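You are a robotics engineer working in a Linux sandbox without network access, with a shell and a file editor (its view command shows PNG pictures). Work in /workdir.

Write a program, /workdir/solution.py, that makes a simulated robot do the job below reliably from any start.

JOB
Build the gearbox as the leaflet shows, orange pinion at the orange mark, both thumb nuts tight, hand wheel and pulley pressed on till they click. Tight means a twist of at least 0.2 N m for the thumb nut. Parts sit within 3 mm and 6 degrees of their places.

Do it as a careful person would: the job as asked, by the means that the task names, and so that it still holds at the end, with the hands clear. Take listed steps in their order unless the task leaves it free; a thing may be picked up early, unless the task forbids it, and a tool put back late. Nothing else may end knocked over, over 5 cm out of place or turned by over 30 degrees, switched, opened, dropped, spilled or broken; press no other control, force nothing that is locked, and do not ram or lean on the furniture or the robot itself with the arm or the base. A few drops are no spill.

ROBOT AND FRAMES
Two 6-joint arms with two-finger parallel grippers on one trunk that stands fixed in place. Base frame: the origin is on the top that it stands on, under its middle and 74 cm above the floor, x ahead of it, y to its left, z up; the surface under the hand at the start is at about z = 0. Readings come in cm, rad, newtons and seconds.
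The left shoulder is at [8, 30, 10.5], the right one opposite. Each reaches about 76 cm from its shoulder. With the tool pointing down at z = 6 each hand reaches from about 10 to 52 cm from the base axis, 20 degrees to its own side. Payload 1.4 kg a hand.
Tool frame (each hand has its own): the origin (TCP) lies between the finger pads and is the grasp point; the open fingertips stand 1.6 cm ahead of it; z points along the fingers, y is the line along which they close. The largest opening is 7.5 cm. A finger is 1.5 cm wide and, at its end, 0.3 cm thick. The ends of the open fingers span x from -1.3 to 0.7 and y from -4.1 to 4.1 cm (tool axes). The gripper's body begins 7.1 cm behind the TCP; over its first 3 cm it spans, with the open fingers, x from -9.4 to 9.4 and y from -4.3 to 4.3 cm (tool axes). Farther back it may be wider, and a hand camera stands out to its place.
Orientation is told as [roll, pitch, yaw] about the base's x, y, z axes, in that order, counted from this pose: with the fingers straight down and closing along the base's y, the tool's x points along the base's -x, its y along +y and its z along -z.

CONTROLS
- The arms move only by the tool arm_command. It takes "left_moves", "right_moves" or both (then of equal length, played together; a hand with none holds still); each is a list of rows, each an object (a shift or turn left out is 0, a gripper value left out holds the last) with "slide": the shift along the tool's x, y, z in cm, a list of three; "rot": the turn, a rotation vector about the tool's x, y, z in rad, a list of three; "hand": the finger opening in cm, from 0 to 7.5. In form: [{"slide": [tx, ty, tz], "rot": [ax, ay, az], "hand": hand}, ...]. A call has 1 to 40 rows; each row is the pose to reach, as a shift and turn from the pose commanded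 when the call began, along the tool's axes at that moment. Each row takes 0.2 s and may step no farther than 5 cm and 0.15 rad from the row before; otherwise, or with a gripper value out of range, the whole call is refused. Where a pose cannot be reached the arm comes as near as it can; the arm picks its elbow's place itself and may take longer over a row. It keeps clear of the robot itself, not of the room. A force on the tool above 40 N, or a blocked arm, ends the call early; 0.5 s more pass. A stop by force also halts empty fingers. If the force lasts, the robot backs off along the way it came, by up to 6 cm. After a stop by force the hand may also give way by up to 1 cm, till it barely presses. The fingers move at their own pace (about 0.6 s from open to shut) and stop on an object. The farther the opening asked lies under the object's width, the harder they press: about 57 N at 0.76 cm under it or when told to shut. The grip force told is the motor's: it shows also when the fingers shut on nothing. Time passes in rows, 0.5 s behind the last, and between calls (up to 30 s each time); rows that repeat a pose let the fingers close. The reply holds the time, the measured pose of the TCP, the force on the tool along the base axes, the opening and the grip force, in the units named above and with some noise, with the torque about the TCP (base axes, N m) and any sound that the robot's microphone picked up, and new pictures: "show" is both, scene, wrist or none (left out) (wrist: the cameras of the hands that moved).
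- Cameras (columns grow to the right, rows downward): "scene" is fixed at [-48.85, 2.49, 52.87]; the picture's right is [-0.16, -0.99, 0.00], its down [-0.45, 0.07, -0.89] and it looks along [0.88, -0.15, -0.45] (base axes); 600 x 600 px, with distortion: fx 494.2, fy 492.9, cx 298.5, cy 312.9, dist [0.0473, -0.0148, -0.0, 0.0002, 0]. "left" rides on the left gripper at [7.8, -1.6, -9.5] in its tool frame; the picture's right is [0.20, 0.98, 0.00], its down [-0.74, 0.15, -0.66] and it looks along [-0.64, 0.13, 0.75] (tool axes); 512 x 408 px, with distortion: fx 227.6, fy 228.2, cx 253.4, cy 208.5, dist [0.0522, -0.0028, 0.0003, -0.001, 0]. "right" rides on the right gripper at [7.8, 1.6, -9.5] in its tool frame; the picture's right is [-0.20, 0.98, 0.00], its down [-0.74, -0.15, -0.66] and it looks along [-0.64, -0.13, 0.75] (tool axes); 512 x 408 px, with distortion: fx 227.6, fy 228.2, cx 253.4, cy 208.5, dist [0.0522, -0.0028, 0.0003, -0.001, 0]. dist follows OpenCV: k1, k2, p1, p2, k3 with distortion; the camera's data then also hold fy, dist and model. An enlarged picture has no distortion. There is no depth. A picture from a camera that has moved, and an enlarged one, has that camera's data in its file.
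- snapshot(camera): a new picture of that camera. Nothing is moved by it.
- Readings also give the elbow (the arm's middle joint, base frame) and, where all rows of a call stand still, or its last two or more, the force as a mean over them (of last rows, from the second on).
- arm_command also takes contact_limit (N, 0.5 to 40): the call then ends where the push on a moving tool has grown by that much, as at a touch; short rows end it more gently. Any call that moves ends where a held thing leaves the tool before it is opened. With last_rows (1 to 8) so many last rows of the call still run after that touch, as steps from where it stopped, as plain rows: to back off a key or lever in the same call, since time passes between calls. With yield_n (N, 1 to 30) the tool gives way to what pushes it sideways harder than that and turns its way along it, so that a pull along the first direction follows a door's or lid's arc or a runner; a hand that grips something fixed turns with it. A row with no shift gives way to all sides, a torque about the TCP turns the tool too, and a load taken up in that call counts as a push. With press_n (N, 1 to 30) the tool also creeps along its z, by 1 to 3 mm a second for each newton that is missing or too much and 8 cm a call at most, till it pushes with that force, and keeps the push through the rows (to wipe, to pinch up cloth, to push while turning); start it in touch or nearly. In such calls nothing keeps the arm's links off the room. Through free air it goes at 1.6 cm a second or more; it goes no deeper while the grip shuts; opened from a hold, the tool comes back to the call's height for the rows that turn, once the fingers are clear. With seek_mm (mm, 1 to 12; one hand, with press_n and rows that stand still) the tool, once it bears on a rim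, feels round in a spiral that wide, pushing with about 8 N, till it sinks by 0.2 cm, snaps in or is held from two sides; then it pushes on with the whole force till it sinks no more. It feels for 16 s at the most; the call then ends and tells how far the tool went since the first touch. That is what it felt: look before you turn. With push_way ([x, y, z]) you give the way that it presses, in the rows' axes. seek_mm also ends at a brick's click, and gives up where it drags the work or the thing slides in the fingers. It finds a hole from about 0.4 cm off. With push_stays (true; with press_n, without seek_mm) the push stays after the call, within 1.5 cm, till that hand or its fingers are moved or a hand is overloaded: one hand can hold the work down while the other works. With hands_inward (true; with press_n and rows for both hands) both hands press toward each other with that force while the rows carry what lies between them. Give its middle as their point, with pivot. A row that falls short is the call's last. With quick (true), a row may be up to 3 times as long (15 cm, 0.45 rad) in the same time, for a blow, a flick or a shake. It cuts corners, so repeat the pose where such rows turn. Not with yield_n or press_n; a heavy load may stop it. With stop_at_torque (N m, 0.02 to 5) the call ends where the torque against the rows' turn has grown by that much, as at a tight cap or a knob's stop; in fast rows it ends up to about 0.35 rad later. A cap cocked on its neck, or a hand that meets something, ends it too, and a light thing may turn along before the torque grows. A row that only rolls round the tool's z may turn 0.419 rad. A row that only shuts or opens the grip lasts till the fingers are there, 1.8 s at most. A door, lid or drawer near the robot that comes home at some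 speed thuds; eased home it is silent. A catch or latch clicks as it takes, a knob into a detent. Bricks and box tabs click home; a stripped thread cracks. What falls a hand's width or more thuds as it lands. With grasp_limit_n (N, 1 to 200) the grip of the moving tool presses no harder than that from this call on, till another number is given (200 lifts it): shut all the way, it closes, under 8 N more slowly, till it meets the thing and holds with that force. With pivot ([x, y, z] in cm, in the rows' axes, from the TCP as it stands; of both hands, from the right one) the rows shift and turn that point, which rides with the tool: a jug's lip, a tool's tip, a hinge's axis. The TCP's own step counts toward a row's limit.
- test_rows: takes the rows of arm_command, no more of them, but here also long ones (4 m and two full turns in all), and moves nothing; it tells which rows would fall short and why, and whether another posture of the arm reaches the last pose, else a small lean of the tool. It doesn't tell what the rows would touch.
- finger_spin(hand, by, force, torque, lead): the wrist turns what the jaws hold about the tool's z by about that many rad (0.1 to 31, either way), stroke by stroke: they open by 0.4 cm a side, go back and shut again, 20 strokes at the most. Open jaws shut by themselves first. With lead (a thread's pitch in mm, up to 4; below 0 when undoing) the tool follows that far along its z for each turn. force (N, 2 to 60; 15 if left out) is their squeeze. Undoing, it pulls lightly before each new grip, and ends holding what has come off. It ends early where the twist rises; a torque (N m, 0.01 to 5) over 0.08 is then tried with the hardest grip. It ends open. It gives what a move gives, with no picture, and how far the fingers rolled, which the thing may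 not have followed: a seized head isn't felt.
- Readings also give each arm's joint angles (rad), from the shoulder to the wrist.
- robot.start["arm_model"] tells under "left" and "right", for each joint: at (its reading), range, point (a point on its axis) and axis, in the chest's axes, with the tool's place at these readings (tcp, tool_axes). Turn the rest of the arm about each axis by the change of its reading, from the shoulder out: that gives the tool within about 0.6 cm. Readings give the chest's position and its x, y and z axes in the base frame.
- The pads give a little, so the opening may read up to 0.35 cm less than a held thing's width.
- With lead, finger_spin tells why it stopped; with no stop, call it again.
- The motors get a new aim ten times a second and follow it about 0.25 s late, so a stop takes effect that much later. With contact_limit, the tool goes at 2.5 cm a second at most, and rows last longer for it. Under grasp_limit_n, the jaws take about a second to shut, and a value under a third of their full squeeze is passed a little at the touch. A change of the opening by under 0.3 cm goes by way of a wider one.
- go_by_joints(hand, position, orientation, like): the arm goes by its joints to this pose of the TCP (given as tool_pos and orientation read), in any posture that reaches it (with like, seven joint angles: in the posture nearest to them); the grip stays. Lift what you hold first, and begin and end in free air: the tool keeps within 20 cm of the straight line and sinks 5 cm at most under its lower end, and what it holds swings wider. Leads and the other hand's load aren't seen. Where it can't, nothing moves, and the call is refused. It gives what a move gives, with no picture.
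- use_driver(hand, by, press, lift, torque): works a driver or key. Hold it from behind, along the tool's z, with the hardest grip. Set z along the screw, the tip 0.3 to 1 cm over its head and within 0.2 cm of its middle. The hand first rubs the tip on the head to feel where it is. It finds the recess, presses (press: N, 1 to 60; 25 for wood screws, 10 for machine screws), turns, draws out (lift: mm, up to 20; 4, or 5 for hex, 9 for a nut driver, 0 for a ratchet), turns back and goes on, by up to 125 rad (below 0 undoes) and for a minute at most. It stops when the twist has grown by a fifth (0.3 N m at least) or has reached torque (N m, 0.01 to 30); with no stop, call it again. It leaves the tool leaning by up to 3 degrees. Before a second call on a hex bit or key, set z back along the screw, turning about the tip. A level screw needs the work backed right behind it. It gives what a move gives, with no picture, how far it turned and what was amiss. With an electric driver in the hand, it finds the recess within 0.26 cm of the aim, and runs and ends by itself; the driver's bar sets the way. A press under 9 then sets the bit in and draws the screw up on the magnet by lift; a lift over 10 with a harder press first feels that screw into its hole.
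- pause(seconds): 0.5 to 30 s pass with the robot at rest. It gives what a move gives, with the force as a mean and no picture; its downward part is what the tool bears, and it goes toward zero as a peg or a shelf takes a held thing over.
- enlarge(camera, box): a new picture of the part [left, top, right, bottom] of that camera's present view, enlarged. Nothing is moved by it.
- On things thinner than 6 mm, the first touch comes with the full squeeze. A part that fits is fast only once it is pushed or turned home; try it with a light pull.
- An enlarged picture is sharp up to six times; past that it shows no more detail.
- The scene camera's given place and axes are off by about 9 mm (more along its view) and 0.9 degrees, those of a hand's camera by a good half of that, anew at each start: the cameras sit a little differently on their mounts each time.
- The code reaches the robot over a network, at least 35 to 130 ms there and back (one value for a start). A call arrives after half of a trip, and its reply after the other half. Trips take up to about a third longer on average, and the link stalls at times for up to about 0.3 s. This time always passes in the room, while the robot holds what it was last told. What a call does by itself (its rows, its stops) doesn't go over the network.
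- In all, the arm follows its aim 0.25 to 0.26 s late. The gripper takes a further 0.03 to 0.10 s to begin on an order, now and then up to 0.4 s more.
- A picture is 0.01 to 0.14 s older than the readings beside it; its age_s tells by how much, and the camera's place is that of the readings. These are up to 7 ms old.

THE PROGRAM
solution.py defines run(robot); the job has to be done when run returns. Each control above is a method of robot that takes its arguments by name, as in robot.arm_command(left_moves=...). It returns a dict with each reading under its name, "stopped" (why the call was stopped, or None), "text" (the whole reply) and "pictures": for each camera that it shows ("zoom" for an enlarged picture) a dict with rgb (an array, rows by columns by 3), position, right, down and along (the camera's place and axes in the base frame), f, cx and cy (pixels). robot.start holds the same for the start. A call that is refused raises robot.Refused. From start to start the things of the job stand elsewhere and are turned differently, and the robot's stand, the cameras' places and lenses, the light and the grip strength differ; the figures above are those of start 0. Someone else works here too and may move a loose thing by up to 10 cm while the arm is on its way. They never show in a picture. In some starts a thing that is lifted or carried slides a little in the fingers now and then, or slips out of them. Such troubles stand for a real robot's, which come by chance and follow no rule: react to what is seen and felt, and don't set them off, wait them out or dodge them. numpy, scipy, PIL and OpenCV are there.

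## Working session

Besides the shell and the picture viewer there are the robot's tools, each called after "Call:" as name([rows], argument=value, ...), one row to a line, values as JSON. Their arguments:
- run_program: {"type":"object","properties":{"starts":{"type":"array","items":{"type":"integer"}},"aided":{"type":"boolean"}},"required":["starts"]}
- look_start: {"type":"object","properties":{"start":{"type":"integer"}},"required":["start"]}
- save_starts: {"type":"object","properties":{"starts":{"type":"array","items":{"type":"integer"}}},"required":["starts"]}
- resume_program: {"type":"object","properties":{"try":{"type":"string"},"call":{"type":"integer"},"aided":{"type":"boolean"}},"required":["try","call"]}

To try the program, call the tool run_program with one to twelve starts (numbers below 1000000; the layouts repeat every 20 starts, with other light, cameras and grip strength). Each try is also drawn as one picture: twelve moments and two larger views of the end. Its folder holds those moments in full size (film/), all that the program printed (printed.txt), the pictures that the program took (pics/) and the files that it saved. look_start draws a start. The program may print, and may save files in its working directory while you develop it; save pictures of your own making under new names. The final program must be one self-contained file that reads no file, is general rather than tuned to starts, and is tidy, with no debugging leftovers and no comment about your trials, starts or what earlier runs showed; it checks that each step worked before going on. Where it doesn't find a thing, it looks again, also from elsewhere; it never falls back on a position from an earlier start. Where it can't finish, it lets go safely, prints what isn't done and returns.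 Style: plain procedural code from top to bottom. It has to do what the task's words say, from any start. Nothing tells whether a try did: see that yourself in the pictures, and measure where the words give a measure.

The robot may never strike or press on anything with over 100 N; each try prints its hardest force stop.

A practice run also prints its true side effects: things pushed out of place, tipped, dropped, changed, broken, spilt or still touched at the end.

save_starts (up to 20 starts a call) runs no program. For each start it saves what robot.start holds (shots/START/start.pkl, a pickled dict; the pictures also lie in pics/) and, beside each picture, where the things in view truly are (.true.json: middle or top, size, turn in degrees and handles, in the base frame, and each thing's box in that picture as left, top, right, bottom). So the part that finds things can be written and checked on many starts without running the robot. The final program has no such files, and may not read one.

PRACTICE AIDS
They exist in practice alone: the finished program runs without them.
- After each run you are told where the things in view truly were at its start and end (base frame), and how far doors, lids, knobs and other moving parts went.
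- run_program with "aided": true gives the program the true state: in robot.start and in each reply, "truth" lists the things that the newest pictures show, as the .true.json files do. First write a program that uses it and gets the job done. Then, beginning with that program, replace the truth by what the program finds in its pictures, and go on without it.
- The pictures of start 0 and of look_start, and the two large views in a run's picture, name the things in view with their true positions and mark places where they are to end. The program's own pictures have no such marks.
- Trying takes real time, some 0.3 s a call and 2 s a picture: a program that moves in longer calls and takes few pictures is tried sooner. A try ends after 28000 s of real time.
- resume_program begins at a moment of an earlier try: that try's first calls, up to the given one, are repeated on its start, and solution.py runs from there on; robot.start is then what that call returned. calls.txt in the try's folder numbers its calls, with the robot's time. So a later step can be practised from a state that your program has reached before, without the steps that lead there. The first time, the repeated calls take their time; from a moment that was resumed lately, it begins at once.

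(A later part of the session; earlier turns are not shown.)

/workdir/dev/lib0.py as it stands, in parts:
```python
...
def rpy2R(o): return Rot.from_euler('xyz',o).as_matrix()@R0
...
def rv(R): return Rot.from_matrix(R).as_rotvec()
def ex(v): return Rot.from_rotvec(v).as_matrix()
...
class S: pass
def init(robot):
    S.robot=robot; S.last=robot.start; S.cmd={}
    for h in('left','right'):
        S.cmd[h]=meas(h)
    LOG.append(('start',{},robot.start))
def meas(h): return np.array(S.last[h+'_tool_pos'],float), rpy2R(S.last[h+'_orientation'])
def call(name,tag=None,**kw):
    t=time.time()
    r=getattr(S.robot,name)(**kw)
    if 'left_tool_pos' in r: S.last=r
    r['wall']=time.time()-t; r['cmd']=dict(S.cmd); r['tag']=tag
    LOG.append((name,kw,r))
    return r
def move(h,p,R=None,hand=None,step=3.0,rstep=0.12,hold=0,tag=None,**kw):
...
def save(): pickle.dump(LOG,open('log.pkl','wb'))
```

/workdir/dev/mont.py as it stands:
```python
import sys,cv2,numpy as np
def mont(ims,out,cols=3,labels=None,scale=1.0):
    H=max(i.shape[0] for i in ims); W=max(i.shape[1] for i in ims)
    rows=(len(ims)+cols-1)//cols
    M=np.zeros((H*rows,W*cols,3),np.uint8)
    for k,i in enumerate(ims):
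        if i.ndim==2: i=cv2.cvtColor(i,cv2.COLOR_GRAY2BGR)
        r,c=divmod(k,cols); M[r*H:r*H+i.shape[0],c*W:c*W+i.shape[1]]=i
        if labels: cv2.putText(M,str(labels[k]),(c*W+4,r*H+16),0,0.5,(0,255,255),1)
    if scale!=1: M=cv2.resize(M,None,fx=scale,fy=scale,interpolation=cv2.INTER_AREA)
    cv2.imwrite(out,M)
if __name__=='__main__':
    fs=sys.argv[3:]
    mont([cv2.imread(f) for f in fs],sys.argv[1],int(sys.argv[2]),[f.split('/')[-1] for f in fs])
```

View /workdir/pics/b.png

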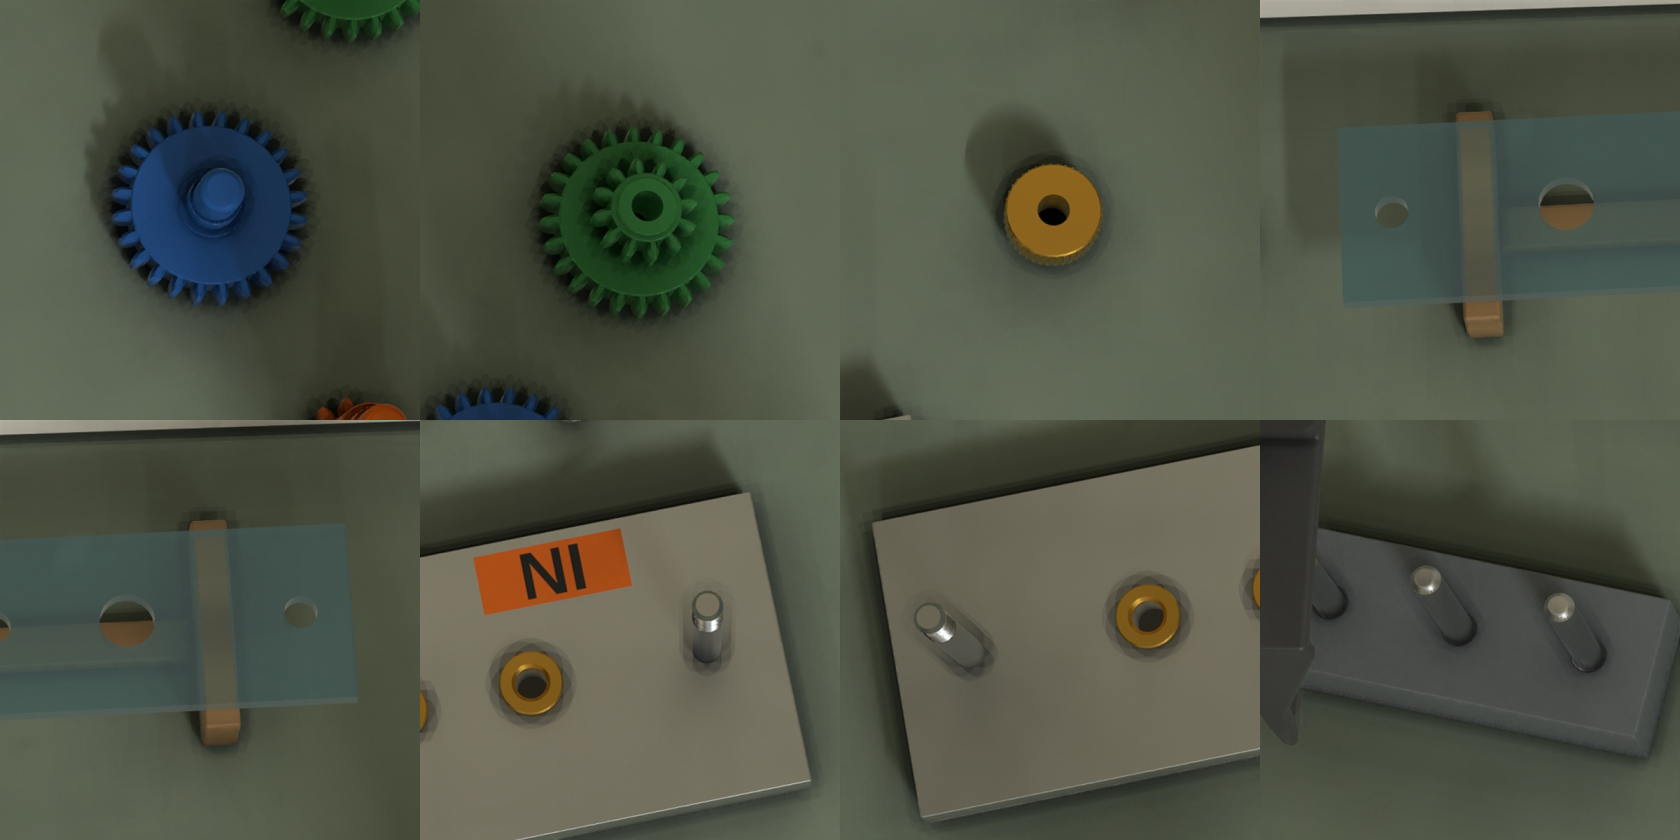

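```bash
cd /workdir; python3 -c "
import sys; sys.path.insert(0,'dev')
from mont import *
ss=[s for s in range(60) if s!=36]
mont([cv2.imread(f'shots/{s}/pics/000_right.png') for s in ss],'pics/c.png',10,labels=ss,scale=0.37)
import json,pickle
for s in (1,21,41,8,28,48):
    d=pickle.load(open(f'shots/{s}/start.pkl','rb'))
    t=json.load(open(f'shots/{s}/pics/000_scene.true.json'))
    print(s,d['pictures']['scene']['position'],d['pictures']['right']['f'],d['pictures']['right']['cx'],d['pictures']['right']['dist'],t['things'][0]['centre'],t['things'][0]['yaw'],t['things'][7]['centre'], d['chest position'])
"
```

```text
1 [ 12.78 -81.04  32.1 ] 227.6 253.4 [ 0.0522 -0.0028  0.0003 -0.001   0.    ] [20.9, 2.5, 3.7] -30.0 [50.7, 31.6, 0.6] [0.0, -0.0, 10.52]
21 [ 7.04 96.31 35.23] 227.6 253.4 [ 0.0522 -0.0028  0.0003 -0.001   0.    ] [20.9, 2.5, 3.7] -30.0 [50.7, 31.6, 0.6] [0.02, -0.01, 10.5]
41 [-30.74 113.46  56.69] 227.6 253.4 [ 0.0522 -0.0028  0.0003 -0.001   0.    ] [20.9, 2.5, 3.7] -30.0 [50.7, 31.6, 0.6] [0.0, 0.0, 10.51]
8 [  7.28  -1.36 108.32] 227.6 253.4 [ 0.0522 -0.0028  0.0003 -0.001   0.    ] [26.0, 7.7, 3.7] 100.0 [47.1, 12.6, 0.6] [0.01, 0.01, 10.5]
28 [-32.89  64.2   32.44] 227.6 253.4 [ 0.0522 -0.0028  0.0003 -0.001   0.    ] [26.0, 7.7, 3.7] 100.0 [31.0, 27.9, 2.0] [-0.02, 0.01, 10.5]
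48 [-54.24  88.62  48.7 ] 227.6 253.4 [ 0.0522 -0.0028  0.0003 -0.001   0.    ] [26.0, 7.7, 3.7] 100.0 [31.0, 27.9, 2.0] [0.01, 0.01, 10.51]
```

View /workdir/pics/c.png

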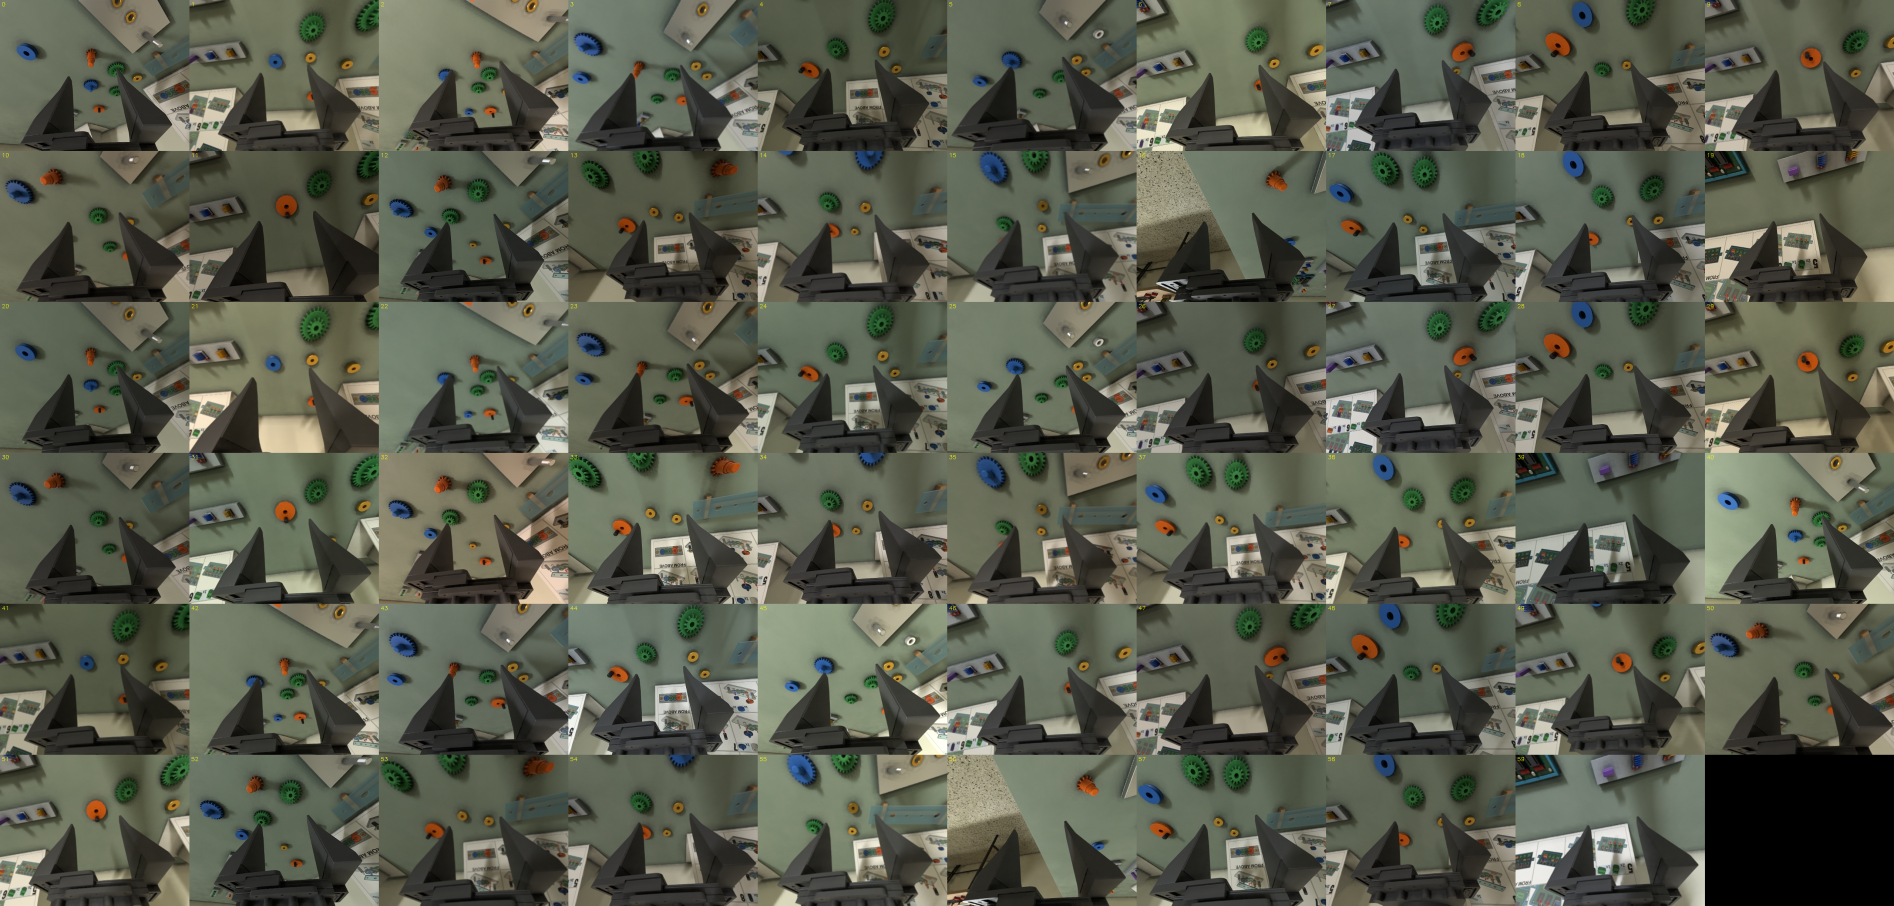

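```bash
cd /workdir; cat > dev/e3.py <<'EOF'
def zoom(h,P,rad,tag):
    """enlarge around world point P"""
    p,R=meas(h); sg=1 if h=='right' else -1
    c=p+R@np.array([7.8,1.6*sg,-9.5])
    A=np.array([[-0.2*sg,0.98,0],[-0.74,-0.15*sg,-0.66],[-0.64,-0.13*sg,0.75]])@R.T
    q=A@(np.array(P)-c); u=253.4+227.6*q[0]/q[2]; v=208.5+227.6*q[1]/q[2]; r=227.6*rad/q[2]
    b=[max(0,u-r),max(0,v-.8*r),min(512,u+r),min(408,v+.8*r)]
    return call('enlarge',camera=h,box=[int(x) for x in b],tag=tag)
def run(robot):
    init(robot)
    B=[t for t in robot.start['truth'] if t['name']=='gearbox base'][0]
    c=np.array(B['centre']); c[2]=1.2
    rng=np.random.default_rng(1)
    for h in ('left','right'):
        sg=1 if h=='left' else -1
        home=S.cmd[h]
        d=c[:2]-np.array([6,30*sg]); yaw0=np.arctan2(d[1],d[0])
        move(h,home[0]+[0,0,4])
        move(h,[c[0],c[1],16],rpy2R([0,0,yaw0]),hold=2)
        for g in (7.5,4,2,0.8,0,7.5):
            move(h,S.cmd[h][0],hand=g,hold=3)
            call('enlarge',camera=h,box=[0,0,512,408],tag=('full',h,g))
            call('enlarge',camera=h,box=[160,120,360,280],tag=('fing',h,g))
        for k in range(10):
            p=c+[*rng.uniform(-5,5,2),rng.uniform(9,14)]
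            R=Rot.from_euler('z',yaw0+rng.uniform(-1,1)).as_matrix()@rpy2R([rng.uniform(-.1,.1),rng.uniform(-.4,.05),0])
            move(h,p,R,hold=2)
            call('enlarge',camera=h,box=[40,0,472,260],tag=('pose',h,k))
        p0=c+[0,0,11]; R=rpy2R([0,0,yaw0]); move(h,p0,R)
        for k,(dp,dr) in enumerate([([2,0,0],[0,0,0]),([-2,0,0],[0,0,0]),([0,2,0],[0,0,0]),([0,-2,0],[0,0,0]),([0,0,2],[0,0,0]),([0,0,-2],[0,0,0]),([0,0,0],[.15,0,0]),([0,0,0],[-.15,0,0]),([0,0,0],[0,.15,0]),([0,0,0],[0,-.15,0]),([0,0,0],[0,0,.15]),([0,0,0],[0,0,-.15])]):
            move(h,p0+R@np.array(dp)*[1,1,1],R@ex(dr)); move(h,p0,R,hold=2)
            call('enlarge',camera=h,box=[40,0,472,260],tag=('back',h,k))
        move(h,[c[0],c[1],16]); move(h,home[0]+[0,0,4],home[1])
    save()
EOF
cat dev/lib0.py dev/e3.py > solution.py
```

```text
(no output)
```

Call:
run_program(starts=[8,21,14,4], aided=true)

```text
start 8: the program ran to its end; ended at 143 s after 158 calls; force stops 0; side effects: none; picture: runs/007_start8/film.png
truly, at the start (base frame, cm): gearbox base middle [26.0, 7.7, 3.7], turned 100.0 degrees; steel axle middle [46.4, 30.3, 3.2], turned -104.0 degrees; steel axle middle [45.6, 26.8, 3.2], turned -104.0 degrees; steel axle middle [44.7, 23.3, 3.2], turned -104.0 degrees; steel axle middle [43.9, 19.8, 3.2], turned -104.0 degrees; short spacer middle [14.7, -2.9, 0.6], turned 117.0 degrees; short spacer middle [35.3, 1.1, 0.6], turned 124.0 degrees; short spacer middle [47.1, 12.6, 0.6], turned -58.0 degrees; short spacer middle [35.8, 5.6, 0.6], turned -23.0 degrees; pillar sleeve middle [31.0, 27.9, 2.0], turned -34.0 degrees; pillar sleeve middle [44.6, 36.4, 2.0], turned 39.0 degrees; input pinion middle [20.5, -21.1, 2.8], turned -116.0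 degrees; double gear middle [34.3, -21.8, 1.2], turned -84.0 degrees; double gear middle [46.5, -33.4, 1.2], turned -67.0 degrees; output gear middle [27.2, -17.7, 1.6], turned -93.0 degrees; acrylic cover middle [47.2, -2.2, 1.9], turned -89.0 degrees
truly, at the end (base frame, cm): gearbox base middle [26.0, 7.7, 3.7], turned 100.0 degrees; steel axle middle [46.4, 30.3, 3.2], turned -104.0 degrees; steel axle middle [45.6, 26.8, 3.2], turned -104.0 degrees; steel axle middle [44.7, 23.3, 3.2], turned -104.0 degrees; steel axle middle [43.9, 19.8, 3.2], turned -104.0 degrees; short spacer middle [14.7, -2.9, 0.6], turned 117.0 degrees; short spacer middle [35.3, 1.1, 0.6], turned 124.0 degrees; short spacer middle [47.1, 12.6, 0.6], turned -58.0 degrees; short spacer middle [35.8, 5.6, 0.6], turned -23.0 degrees; pillar sleeve middle [31.0, 27.9, 2.0], turned -34.0 degrees; pillar sleeve middle [44.6, 36.4, 2.0], turned 39.0 degrees; input pinion middle [20.5, -21.1, 2.8], turned -116.0 degrees; double gear middle [34.3, -21.8, 1.2], turned -84.0 degrees; double gear middle [46.5, -33.4, 1.2], turned -67.0 degrees; output gear middle [27.2, -17.7, 1.6], turned -93.0 degrees; acrylic cover middle [47.2, -2.2, 1.9], turned -89.0 degrees

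start 21: the program ran to its end; ended at 153 s after 158 calls; force stops 0; side effects: none; picture: runs/007_start21/film.png
truly, at the start (base frame, cm): gearbox base middle [20.9, 2.5, 3.7], turned -30.0 degrees; steel axle middle [41.0, 40.7, 3.2], turned -91.0 degrees; steel axle middle [41.0, 37.1, 3.2], turned -91.0 degrees; steel axle middle [40.9, 33.5, 3.2], turned -91.0 degrees; steel axle middle [40.9, 29.9, 3.2], turned -91.0 degrees; short spacer middle [33.8, 51.9, 0.6], turned -11.0 degrees; short spacer middle [32.1, 18.8, 0.6], turned 75.0 degrees; short spacer middle [50.7, 31.6, 0.6], turned 1.0 degrees; short spacer middle [25.8, 18.0, 0.6], turned -146.0 degrees; pillar sleeve middle [40.7, 22.2, 2.0], turned -95.0 degrees; pillar sleeve middle [45.1, 19.3, 2.0], turned 65.0 degrees; input pinion middle [21.2, -14.6, 2.8], turned 138.0 degrees; double gear middle [36.7, -12.3, 1.2], turned -172.0 degrees; double gear middle [36.8, -23.5, 1.2], turned 44.0 degrees; acrylic cover middle [46.5, 3.8, 1.9], turned -97.0 degrees; thumb nut middle [47.3, -13.7, 0.7], turned -6.0 degrees
truly, at the end (base frame, cm): gearbox base middle [20.9, 2.5, 3.7], turned -30.0 degrees; steel axle middle [41.0, 40.7, 3.2], turned -91.0 degrees; steel axle middle [41.0, 37.1, 3.2], turned -91.0 degrees; steel axle middle [40.9, 33.5, 3.2], turned -91.0 degrees; steel axle middle [40.9, 29.9, 3.2], turned -91.0 degrees; short spacer middle [33.8, 51.9, 0.6], turned -11.0 degrees; short spacer middle [32.1, 18.8, 0.6], turned 75.0 degrees; short spacer middle [50.7, 31.6, 0.6], turned 1.0 degrees; short spacer middle [25.8, 18.0, 0.6], turned -146.0 degrees; pillar sleeve middle [40.7, 22.2, 2.0], turned -95.0 degrees; pillar sleeve middle [45.1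, 19.3, 2.0], turned 65.0 degrees; input pinion middle [21.2, -14.6, 2.8], turned 138.0 degrees; double gear middle [36.7, -12.3, 1.2], turned -172.0 degrees; double gear middle [36.8, -23.5, 1.2], turned 44.0 degrees; acrylic cover middle [46.5, 3.8, 1.9], turned -97.0 degrees; thumb nut middle [47.3, -13.7, 0.7], turned -6.0 degrees

start 14: the program ran to its end; ended at 139 s after 158 calls; force stops 0; side effects: none; picture: runs/007_start14/film.png
truly, at the start (base frame, cm): gearbox base middle [23.3, -3.8, 3.7], turned 176.0 degrees; steel axle middle [49.1, 29.1, 3.2], turned -103.0 degrees; steel axle middle [48.3, 25.6, 3.2], turned -103.0 degrees; steel axle middle [47.5, 22.1, 3.2], turned -103.0 degrees; steel axle middle [46.7, 18.6, 3.2], turned -103.0 degrees; short spacer middle [29.5, 5.9, 0.6], turned 172.0 degrees; short spacer middle [34.1, 8.4, 0.6], turned 10.0 degrees; short spacer middle [11.5, 16.9, 0.6], turned -76.0 degrees; short spacer middle [32.0, 15.0, 0.6], turned -103.0 degrees; pillar sleeve middle [41.1, 18.6, 2.0], turned -130.0 degrees; pillar sleeve middle [49.1, 12.0, 2.0], turned 25.0 degrees; input pinion middle [23.7, -25.8, 2.8], turned 39.0 degrees; double gear middle [30.1, -15.7, 1.2], turned 157.0 degrees; double gear middle [40.4, -35.7, 1.2], turned -63.0 degrees; output gear middle [32.3, -25.2, 1.6], turned 74.0 degrees; acrylic cover middle [44.0, -3.0, 1.9], turned -90.0 degrees
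truly, at the end (base frame, cm): gearbox base middle [23.3, -3.8, 3.7], turned 176.0 degrees; steel axle middle [49.1, 29.1, 3.2], turned -103.0 degrees; steel axle middle [48.3, 25.6, 3.2], turned -103.0 degrees; steel axle middle [47.5, 22.1, 3.2], turned -103.0 degrees; steel axle middle [46.7, 18.6, 3.2], turned -103.0 degrees; short spacer middle [29.5, 5.9, 0.6], turned 172.0 degrees; short spacer middle [34.1, 8.4, 0.6], turned 10.0 degrees; short spacer middle [11.5, 16.9, 0.6], turned -76.0 degrees; short spacer middle [32.0, 15.0, 0.6], turned -103.0 degrees; pillar sleeve middle [41.1, 18.6, 2.0], turned -130.0 degrees; pillar sleeve middle [49.1, 12.0, 2.0], turned 25.0 degrees; input pinion middle [23.7, -25.8, 2.8], turned 39.0 degrees; double gear middle [30.1, -15.7, 1.2], turned 157.0 degrees; double gear middle [40.4, -35.7, 1.2], turned -63.0 degrees; output gear middle [32.3, -25.2, 1.6], turned 74.0 degrees; acrylic cover middle [44.0, -3.0, 1.9], turned -90.0 degrees

start 4: the program ran to its end; ended at 143 s after 158 calls; force stops 0; side effects: none; picture: runs/007_start4/film.png
truly, at the start (base frame, cm): gearbox base middle [21.3, -8.1, 3.7], turned 144.0 degrees; steel axle middle [38.3, 31.5, 3.2], turned -106.0 degrees; steel axle middle [37.2, 28.1, 3.2], turned -106.0 degrees; steel axle middle [36.2, 24.6, 3.2], turned -106.0 degrees; steel axle middle [35.2, 21.2, 3.2], turned -106.0 degrees; short spacer middle [12.7, 7.9, 0.6], turned 86.0 degrees; short spacer middle [49.4, 20.2, 0.6], turned -144.0 degrees; short spacer middle [27.5, 11.0, 0.6], turned 60.0 degrees; pillar sleeve middle [56.1, 24.7, 2.0], turned 87.0 degrees; pillar sleeve middle [35.1, 13.6, 2.0], turned -4.0 degrees; input pinion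 middle [17.4, -25.9, 2.8], turned 86.0 degrees; double gear middle [35.3, -23.0, 1.2], turned -95.0 degrees; double gear middle [40.3, -33.8, 1.2], turned -30.0 degrees; output gear middle [16.4, -34.0, 1.6], turned 105.0 degrees; acrylic cover middle [43.5, -1.4, 1.9], turned -94.0 degrees; thumb nut middle [42.5, -21.8, 0.7], turned -100.0 degrees
truly, at the end (base frame, cm): gearbox base middle [21.3, -8.1, 3.7], turned 144.0 degrees; steel axle middle [38.3, 31.5, 3.2], turned -106.0 degrees; steel axle middle [37.2, 28.1, 3.2], turned -106.0 degrees; steel axle middle [36.2, 24.6, 3.2], turned -106.0 degrees; steel axle middle [35.2, 21.2, 3.2], turned -106.0 degrees; short spacer middle [12.7, 7.9, 0.6], turned 86.0 degrees; short spacer middle [49.4, 20.2, 0.6], turned -144.0 degrees; short spacer middle [29.1, 14.9, 0.6], turned 151.0 degrees; short spacer middle [27.5, 11.0, 0.6], turned 60.0 degrees; pillar sleeve middle [56.1, 24.7, 2.0], turned 87.0 degrees; pillar sleeve middle [35.1, 13.6, 2.0], turned -4.0 degrees; input pinion middle [17.4, -25.9, 2.8], turned 86.0 degrees; double gear middle [35.3, -23.0, 1.2], turned -95.0 degrees; double gear middle [40.3, -33.8, 1.2], turned -30.0 degrees; output gear middle [16.4, -34.0, 1.6], turned 105.0 degrees; acrylic cover middle [43.5, -1.4, 1.9], turned -94.0 degrees
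```

```bash
cd /workdir; ls -la --time-style=full-iso runs/005*/{solution.py,log.pkl}; python3 -c "
import sys,pickle; sys.path.insert(0,'dev')
from mont import *
L=pickle.load(open('runs/005_start8/log.pkl','rb'))
z=[(r['tag'],r['pictures']['zoom']) for n,k,r in L if n=='enlarge']
for t,p in z[:2]+z[12:13]: print(t,p['rgb'].shape,p['f'],p['cx'],p['cy'])
sel=[0,1,3,5,7,9,12,13,14,15,16,17]
mont([z[i][1]['rgb'][...,::-1] for i in sel],'pics/c.png',3,labels=[z[i][0] for i in sel])
"
```

```text
ls: cannot access 'runs/005*/solution.py': No such file or directory
ls: cannot access 'runs/005*/log.pkl': No such file or directory
Traceback (most recent call last):
  File "<string>", line 4, in <module>
    L=pickle.load(open('runs/005_start8/log.pkl','rb'))
                  ~~~~^^^^^^^^^^^^^^^^^^^^^^^^^^^^^^^^
FileNotFoundError: [Errno 2] No such file or directory: 'runs/005_start8/log.pkl'
```

View /workdir/pics/c.png

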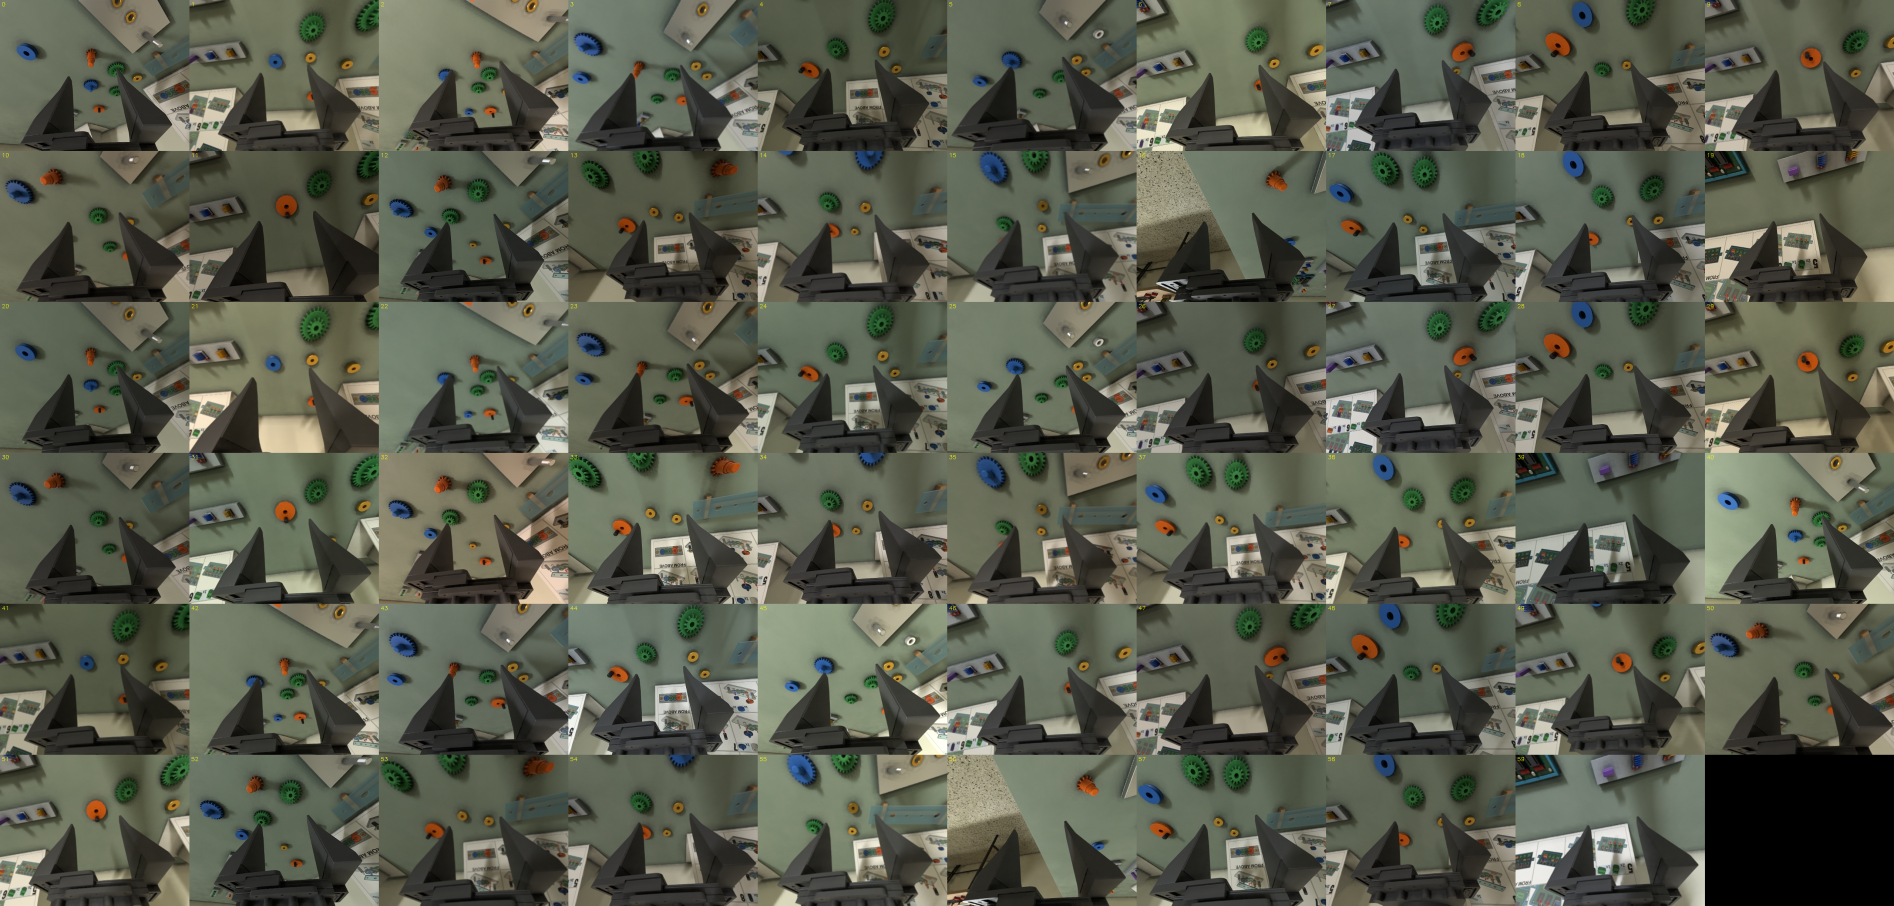

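```bash
cd /workdir; ls -la --time-style=full-iso runs/007*/log.pkl | awk '{print $7,$9}'; python3 -c "
import sys,pickle; sys.path.insert(0,'dev')
from mont import *
L=pickle.load(open('runs/007_start8/log.pkl','rb'))
z=[(r['tag'],r['pictures']['zoom']) for n,k,r in L if n=='enlarge']
for t,p in z[:2]+z[12:13]: print(t,p['rgb'].shape,p['f'],p['cx'],p['cy'])
sel=[0,1,3,5,7,9,12,13,14]
mont([z[i][1]['rgb'][...,::-1] for i in sel],'pics/c.png',3,labels=[z[i][0] for i in sel])
print(np.mean([r['wall'] for n,k,r in L if n=='enlarge']),np.mean([r['wall'] for n,k,r in L if n=='arm_command']))
"
```

```text
17:56:15.158007627 runs/007_start14/log.pkl
17:56:22.770007862 runs/007_start21/log.pkl
17:56:18.458007729 runs/007_start4/log.pkl
17:56:11.378007510 runs/007_start8/log.pkl
('full', 'left', 7.5) (410, 512, 3) 237.7 252.9 209.1
('fing', 'left', 7.5) (410, 512, 3) 587.9 239.1 226.3
('pose', 'left', 0) (410, 512, 3) 281.5 252.4 248.5
0.8663340070668388 1.2106143103705511
```

View /workdir/pics/c.png

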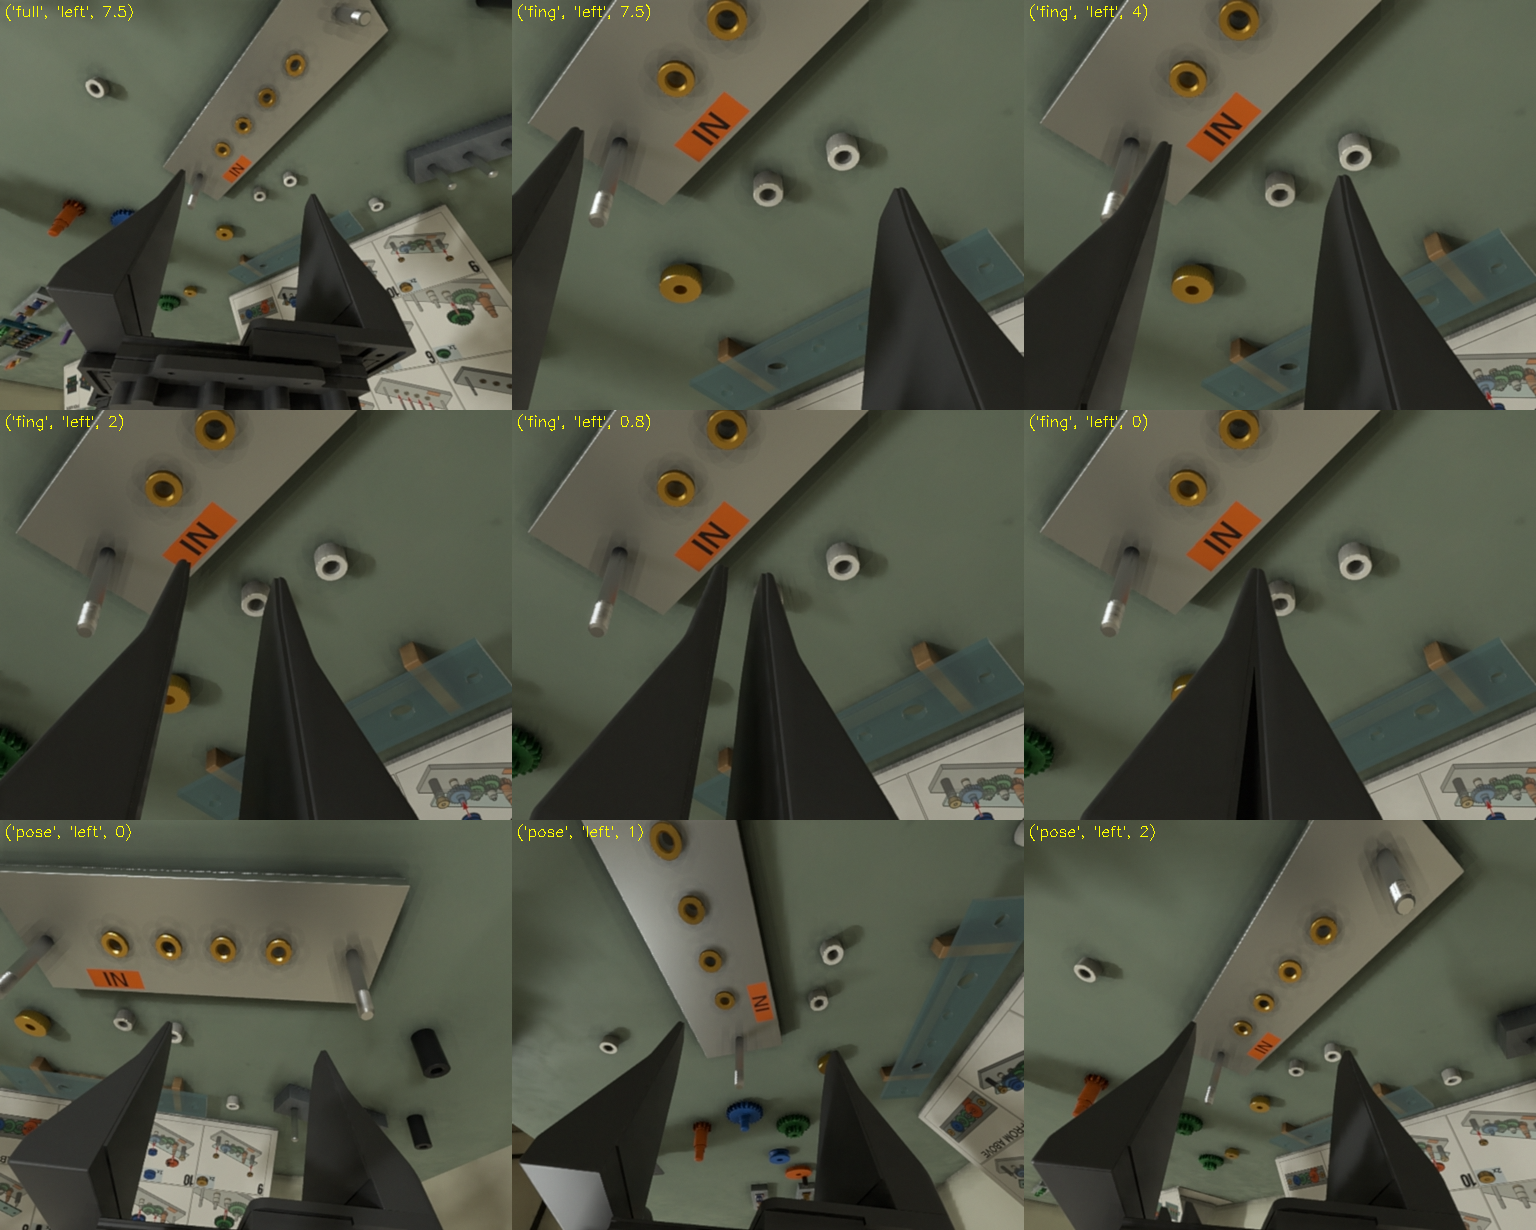

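```bash
cd /workdir; cat > dev/kin0.py <<'EOF'
import numpy as np, pickle
from scipy.spatial.transform import Rotation as Rot
from lib0 import rpy2R, ex, rv
def fk_model(m,q):
    R=np.array(m['tool_axes']).T; p=np.array(m['tcp'],float)
    for j in range(6,-1,-1):
        a=np.array(m['axis'][j],float)
        if not a.any(): continue
        Q=ex(a/np.linalg.norm(a)*(q[j]-m['at'][j])); o=np.array(m['point'][j])
        p=o+Q@(p-o); R=Q@R
    return p+[0,0,10.5],R
if __name__=='__main__':
    np.set_printoptions(precision=4,suppress=True,linewidth=150)
    for s in (8,21,0,19):
        st=pickle.load(open(f'shots/{s}/start.pkl','rb'))
        for h in ('left','right'):
            m=st['arm_model'][h]
            # zero configuration
            q0=np.array([0,0,0,np.pi/2,np.pi/2,np.pi/2,0]); 
            pts=np.array(m['point'],float); ax=np.array(m['axis'],float); R=np.array(m['tool_axes']).T; p=np.array(m['tcp'],float)
            for j in range(7):
                if not ax[j].any(): continue
                Q=ex(ax[j]/np.linalg.norm(ax[j])*(q0[j]-m['at'][j])); o=pts[j].copy()
                pts[j+1:]=o+(pts[j+1:]-o)@Q.T; ax[j+1:]=ax[j+1:]@Q.T; R=Q@R; p=o+Q@(p-o)
            if s in(8,21): print(s,h,'\n',np.hstack([pts,ax])[[0,1,3,4,5,6]],p,R.T.ravel())
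    L=pickle.load(open('runs/007_start8/log.pkl','rb'))
    for h in('left','right'):
        m=L[0][2]['arm_model'][h]; E=[]
        for n,k,r in L:
            if 'left_tool_pos' in r:
                p,R=fk_model(m,r[h+'_joint angles']); E.append(np.r_[p-r[h+'_tool_pos'],np.degrees(rv(R@rpy2R(r[h+'_orientation']).T))])
        print(np.mean(E,0),np.std(E,0))
    print([k for k in L[5][2].keys()]); print([ (n,list(r.keys())) for n,k,r in L if n=='enlarge'][0])
EOF
PYTHONPATH=dev python3 dev/kin0.py
```

```text
Traceback (most recent call last):
  File "/workdir/dev/kin0.py", line 3, in <module>
    from lib0 import rpy2R, ex, rv
  File "/workdir/dev/lib0.py", line 1, in <module>
    import numpy as np, cv2, time, pickle, os
ModuleNotFoundError: No module named 'cv2'
```

```bash
cd /workdir; echo $PYTHONPATH; python3 dev/kin0.py
```

```text
8 left 
 [[ 6.     30.     -4.09    0.      0.     -1.    ]
 [ 8.0001 29.9978  0.      0.0001  1.      0.    ]
 [ 7.9942 29.999  26.4023  0.0001  1.      0.    ]
 [32.4923 29.9933 32.4004  0.0001  1.      0.    ]
 [36.4424 29.9978 24.9973  1.     -0.     -0.0001]
 [32.4956 30.0037 21.4697  0.0001 -0.      1.    ]] [28.1001 29.9972  8.376 ] [-1.     -0.      0.      0.      1.     -0.     -0.0001  0.     -1.    ]
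8 right 
 [[  6.     -30.      -4.09     0.       0.       1.    ]
 [  8.0001 -29.994    0.      -0.       1.       0.    ]
 [  7.9986 -29.9946  26.4056  -0.       1.      -0.    ]
 [ 32.4988 -30.0002  32.4034  -0.       1.      -0.    ]
 [ 36.444  -29.9968  25.0038  -1.      -0.       0.    ]
 [ 32.4975 -30.0051  21.4715  -0.0001   0.      -1.    ]] [ 28.0956 -29.9991   8.3681] [-1.      0.0001  0.0001  0.      1.      0.0001 -0.0001  0.     -1.    ]
21 left 
 [[ 6.     30.     -4.09    0.      0.     -1.    ]
 [ 8.0001 30.0009 -0.      0.      1.      0.    ]
 [ 7.9985 29.9991 26.3976  0.      1.     -0.    ]
 [32.5059 30.0031 32.4058  0.      1.      0.    ]
 [36.4517 30.0035 25.0007  1.     -0.     -0.0001]
 [32.5022 30.0029 21.4748  0.0001  0.      1.    ]] [28.1044 29.9992  8.3717] [-1.      0.0001  0.     -0.      1.     -0.     -0.0001 -0.     -1.    ]
21 right 
 [[  6.     -30.      -4.09     0.       0.       1.    ]
 [  8.0001 -29.9943   0.      -0.       1.       0.    ]
 [  7.9947 -29.9971  26.4059  -0.       1.       0.    ]
 [ 32.5031 -29.9973  32.4     -0.       1.       0.    ]
 [ 36.4526 -29.9945  24.9977  -1.      -0.       0.0001]
 [ 32.4928 -29.9938  21.4673  -0.0002   0.      -1.    ]] [ 28.0955 -29.995    8.375 ] [-1.      0.      0.0001  0.      1.     -0.     -0.0002  0.     -1.    ]
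[-0.0015 -0.0008  0.0053  0.0045 -0.0155  0.0223] [0.0192 0.0201 0.0222 0.0467 0.0573 0.0478]
[ 0.0091  0.0068 -0.0072  0.0184 -0.001  -0.0108] [0.0198 0.0209 0.0204 0.0529 0.0457 0.0497]
['stopped', 'text', '2.58 times; it has an f, cx and cy of its own', 'truth', 'pictures', 'wall', 'cmd', 'tag']
('enlarge', ['stopped', 'text', '1.04 times; it has an f, cx and cy of its own', 'truth', 'pictures', 'wall', 'cmd', 'tag'])
```

```bash
cd /workdir; cat > dev/vis0.py <<'EOF'
import numpy as np, cv2, pickle
from scipy.spatial.transform import Rotation as Rot
from lib0 import rpy2R, ex, rv
np.set_printoptions(precision=3,suppress=True,linewidth=170)
def TT(R=np.eye(3),p=(0,0,0)):
    T=np.eye(4); T[:3,:3]=R; T[:3,3]=p; return T
def inv(T): return TT(T[:3,:3].T,-T[:3,:3].T@T[:3,3])
def ap(T,P): return np.asarray(P,float)@T[:3,:3].T+T[:3,3]
def d2T(d): return TT(ex(d[:3]),d[3:])
def T2d(T): return np.r_[rv(T[:3,:3]),T[:3,3]]
def Rz(a): return ex([0,0,a])
def mkview(p):
    R=np.stack([p['right'],p['down'],p['along']],1); U,_,V=np.linalg.svd(R)
    return dict(img=p['rgb'].astype(np.float32),f=p['f'],c=np.array([p['cx'],p['cy']]),T=TT(U@V,p['position']))
def proj(v,Pc): return Pc[...,:2]/Pc[...,2:]*v['f']+v['c']
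def sample(img,xy):
    sh=xy.shape[:-1]; a=xy.reshape(sh[0],-1,2).astype(np.float32)
    return cv2.remap(img,a[...,0],a[...,1],cv2.INTER_LINEAR,borderMode=cv2.BORDER_REPLICATE).reshape(*sh,-1)
def seg(a,b,n):
    a=np.array(a,float);b=np.array(b,float); t=((np.arange(n)+.5)/n)[:,None]
    return a+(b-a)*t,np.tile((b-a)/np.linalg.norm(b-a),(n,1))
def circ(c,r,n):
    a=(np.arange(n)+.5)*2*np.pi/n; z=0*a
    return np.array(c)+r*np.stack([np.cos(a),np.sin(a),z],1),np.stack([-np.sin(a),np.cos(a),z],1)
def sil(c,r,z0,z1,eye,n):
    d=eye[:2]-np.array(c[:2]); a0=np.arctan2(d[1],d[0]); da=np.arccos(min(r/np.linalg.norm(d),1)); out=[]
    for s in(1,-1):
        x,y=np.array(c[:2])+r*np.array([np.cos(a0+s*da),np.sin(a0+s*da)])
        out.append(seg([x,y,z0],[x,y,z1],n) if s>0 else seg([x,y,z1],[x,y,z0],n))
    return np.vstack([o[0] for o in out]),np.vstack([o[1] for o in out])
def outline(c,r,z0,z1,eye,n):
    P,D=circ([c[0],c[1],z0],r,n); front=np.einsum('ij,ij->i',(P-[c[0],c[1],0])[:,:2],(eye-P)[:,:2])>0
    P[~front,2]=z1
    return P,D
def normals(v,T,P,D):
    uv=proj(v,ap(T,P)); t=proj(v,ap(T,P+1e-3*D))-uv; t/=np.linalg.norm(t,axis=1,keepdims=True)+1e-12
    return uv,np.stack([-t[:,1],t[:,0]],1),t
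def profiles(v,uv,n,t,reach,img=None):
    s=np.arange(-reach-1,reach+1.01,.5)
    xy=uv[:,None,None]+s[None,:,None,None]*n[:,None,None]+np.array([-1.5,0,1.5])[None,None,:,None]*t[:,None,None]
    pr=sample(v['img'] if img is None else img,xy).mean(2)
    return s[2:-2],pr[:,4:]-pr[:,:-4],pr
def draw(v,uv,k=2,col=None,img=None):
    im=cv2.resize(np.clip(v['img'][...,::-1],0,255).astype(np.uint8),None,fx=k,fy=k,interpolation=cv2.INTER_CUBIC) if img is None else img
    for i,(x,y) in enumerate(uv):
        if abs(x)<1e4 and abs(y)<1e4: cv2.circle(im,(int(((x+.5)*k-.5)*16),int(((y+.5)*k-.5)*16)),14,(0,0,255) if col is None else col[i] if isinstance(col,list) else col,-1,cv2.LINE_AA,4)
    return im
def load(run):
    L=pickle.load(open(f'/workdir/runs/{run}/log.pkl','rb')); out=[]; last=None
    for n,k,r in L:
        if 'left_tool_pos' in r: last=r
        if n=='enlarge':
            v=mkview(r['pictures']['zoom']); v['tag']=r['tag']; v['st']=last; v['cam']=k['camera']; v['cmd']=r['cmd']; out.append(v)
    return L,out
EOF
cat > dev/g1.py <<'EOF'
from vis0 import *
from mont import mont
L,V=load('004_start8')
def bp(v,u,z):
    d=v['T'][:3,:3]@np.r_[(np.array(u)-v['c'])/v['f'],1]; p=v['T'][:3,3]
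    return p+d*(z-p[2])/d[2]
k=1/0.7
def pt(i,x,y,z,cell): return bp(V[i],[(x-420*(cell%4))*k,(y-420*(cell//4))*k],z)
c1=pt(8,750,493,1.2,5);c2=pt(8,811,781,1.2,5);c3=pt(9,873,522,1.2,6);c4=pt(9,923,818,1.2,6)
print(np.linalg.norm(c1-c2),np.linalg.norm(c1-c3),np.linalg.norm(c2-c4))
o=(c1+c2+c3+c4)/4; x=(c3+c4-c1-c2); s=24.4/np.linalg.norm(x/2); x/=np.linalg.norm(x); y=np.cross([0,0,1],x)
f=lambda P:np.array([(P-o)@x,(P-o)@y])*s
print('scale',s)
for nm,a in dict(l1=(8,474,558,1.2,5),l2=(8,621,529,1.2,5),l3=(8,632,586,1.2,5),l4=(8,485,615,1.2,5),b1=(8,532,682,1.6,5),b1e=(8,564,682,1.6,5),s1=(8,707,607,7.4,5),s2=(9,929,617,7.4,6),b4=(9,1148,615,1.6,6)).items(): print(nm,f(pt(*a)))
cv=[pt(6,1338,128,2.1,3),pt(6,1344,301,2.1,3),pt(7,345,523,2.1,4),pt(7,357,697,2.1,4)]
o=np.mean(cv,0); x=cv[0]+cv[1]-cv[2]-cv[3]; print(np.linalg.norm(x/2)*s); x/=np.linalg.norm(x); y=np.cross([0,0,1],x)
for nm,a in dict(h1=(6,1391,212,2.1,3),h1e=(6,1408,212,2.1,3),h2=(6,1566,203,2.1,3),h2e=(6,1594,203,2.1,3),h6=(7,300,612,2.1,4),h5=(7,127,620,2.1,4),w1=(6,1456,113,1.6,3),w2=(6,1492,112,1.6,3),w3=(6,1467,320,1.6,3)).items(): print(nm,f(pt(*a)))
EOF
python3 dev/g1.py
```

```text
7.922043133621236 24.259977151717944 24.227260948321717
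scale 1.006451223424735
l1 [-4.618 -3.715]
l2 [-8.618 -3.708]
l3 [-8.602 -2.121]
l4 [-4.613 -2.13 ]
b1 [-5.498 -0.02 ]
b1e [-6.326  0.149]
s1 [-10.226   0.115]
s2 [10.145  0.076]
b4 [ 5.464 -0.021]
23.15779146090539
h1 [10.218  0.009]
h1e [9.757 0.032]
h2 [ 5.454 -0.006]
h2e [4.693 0.032]
h6 [-10.187  -0.002]
h5 [-5.464 -0.013]
w1 [ 8.394 -2.961]
w2 [ 7.406 -2.94 ]
w3 [8.294 3.021]
```

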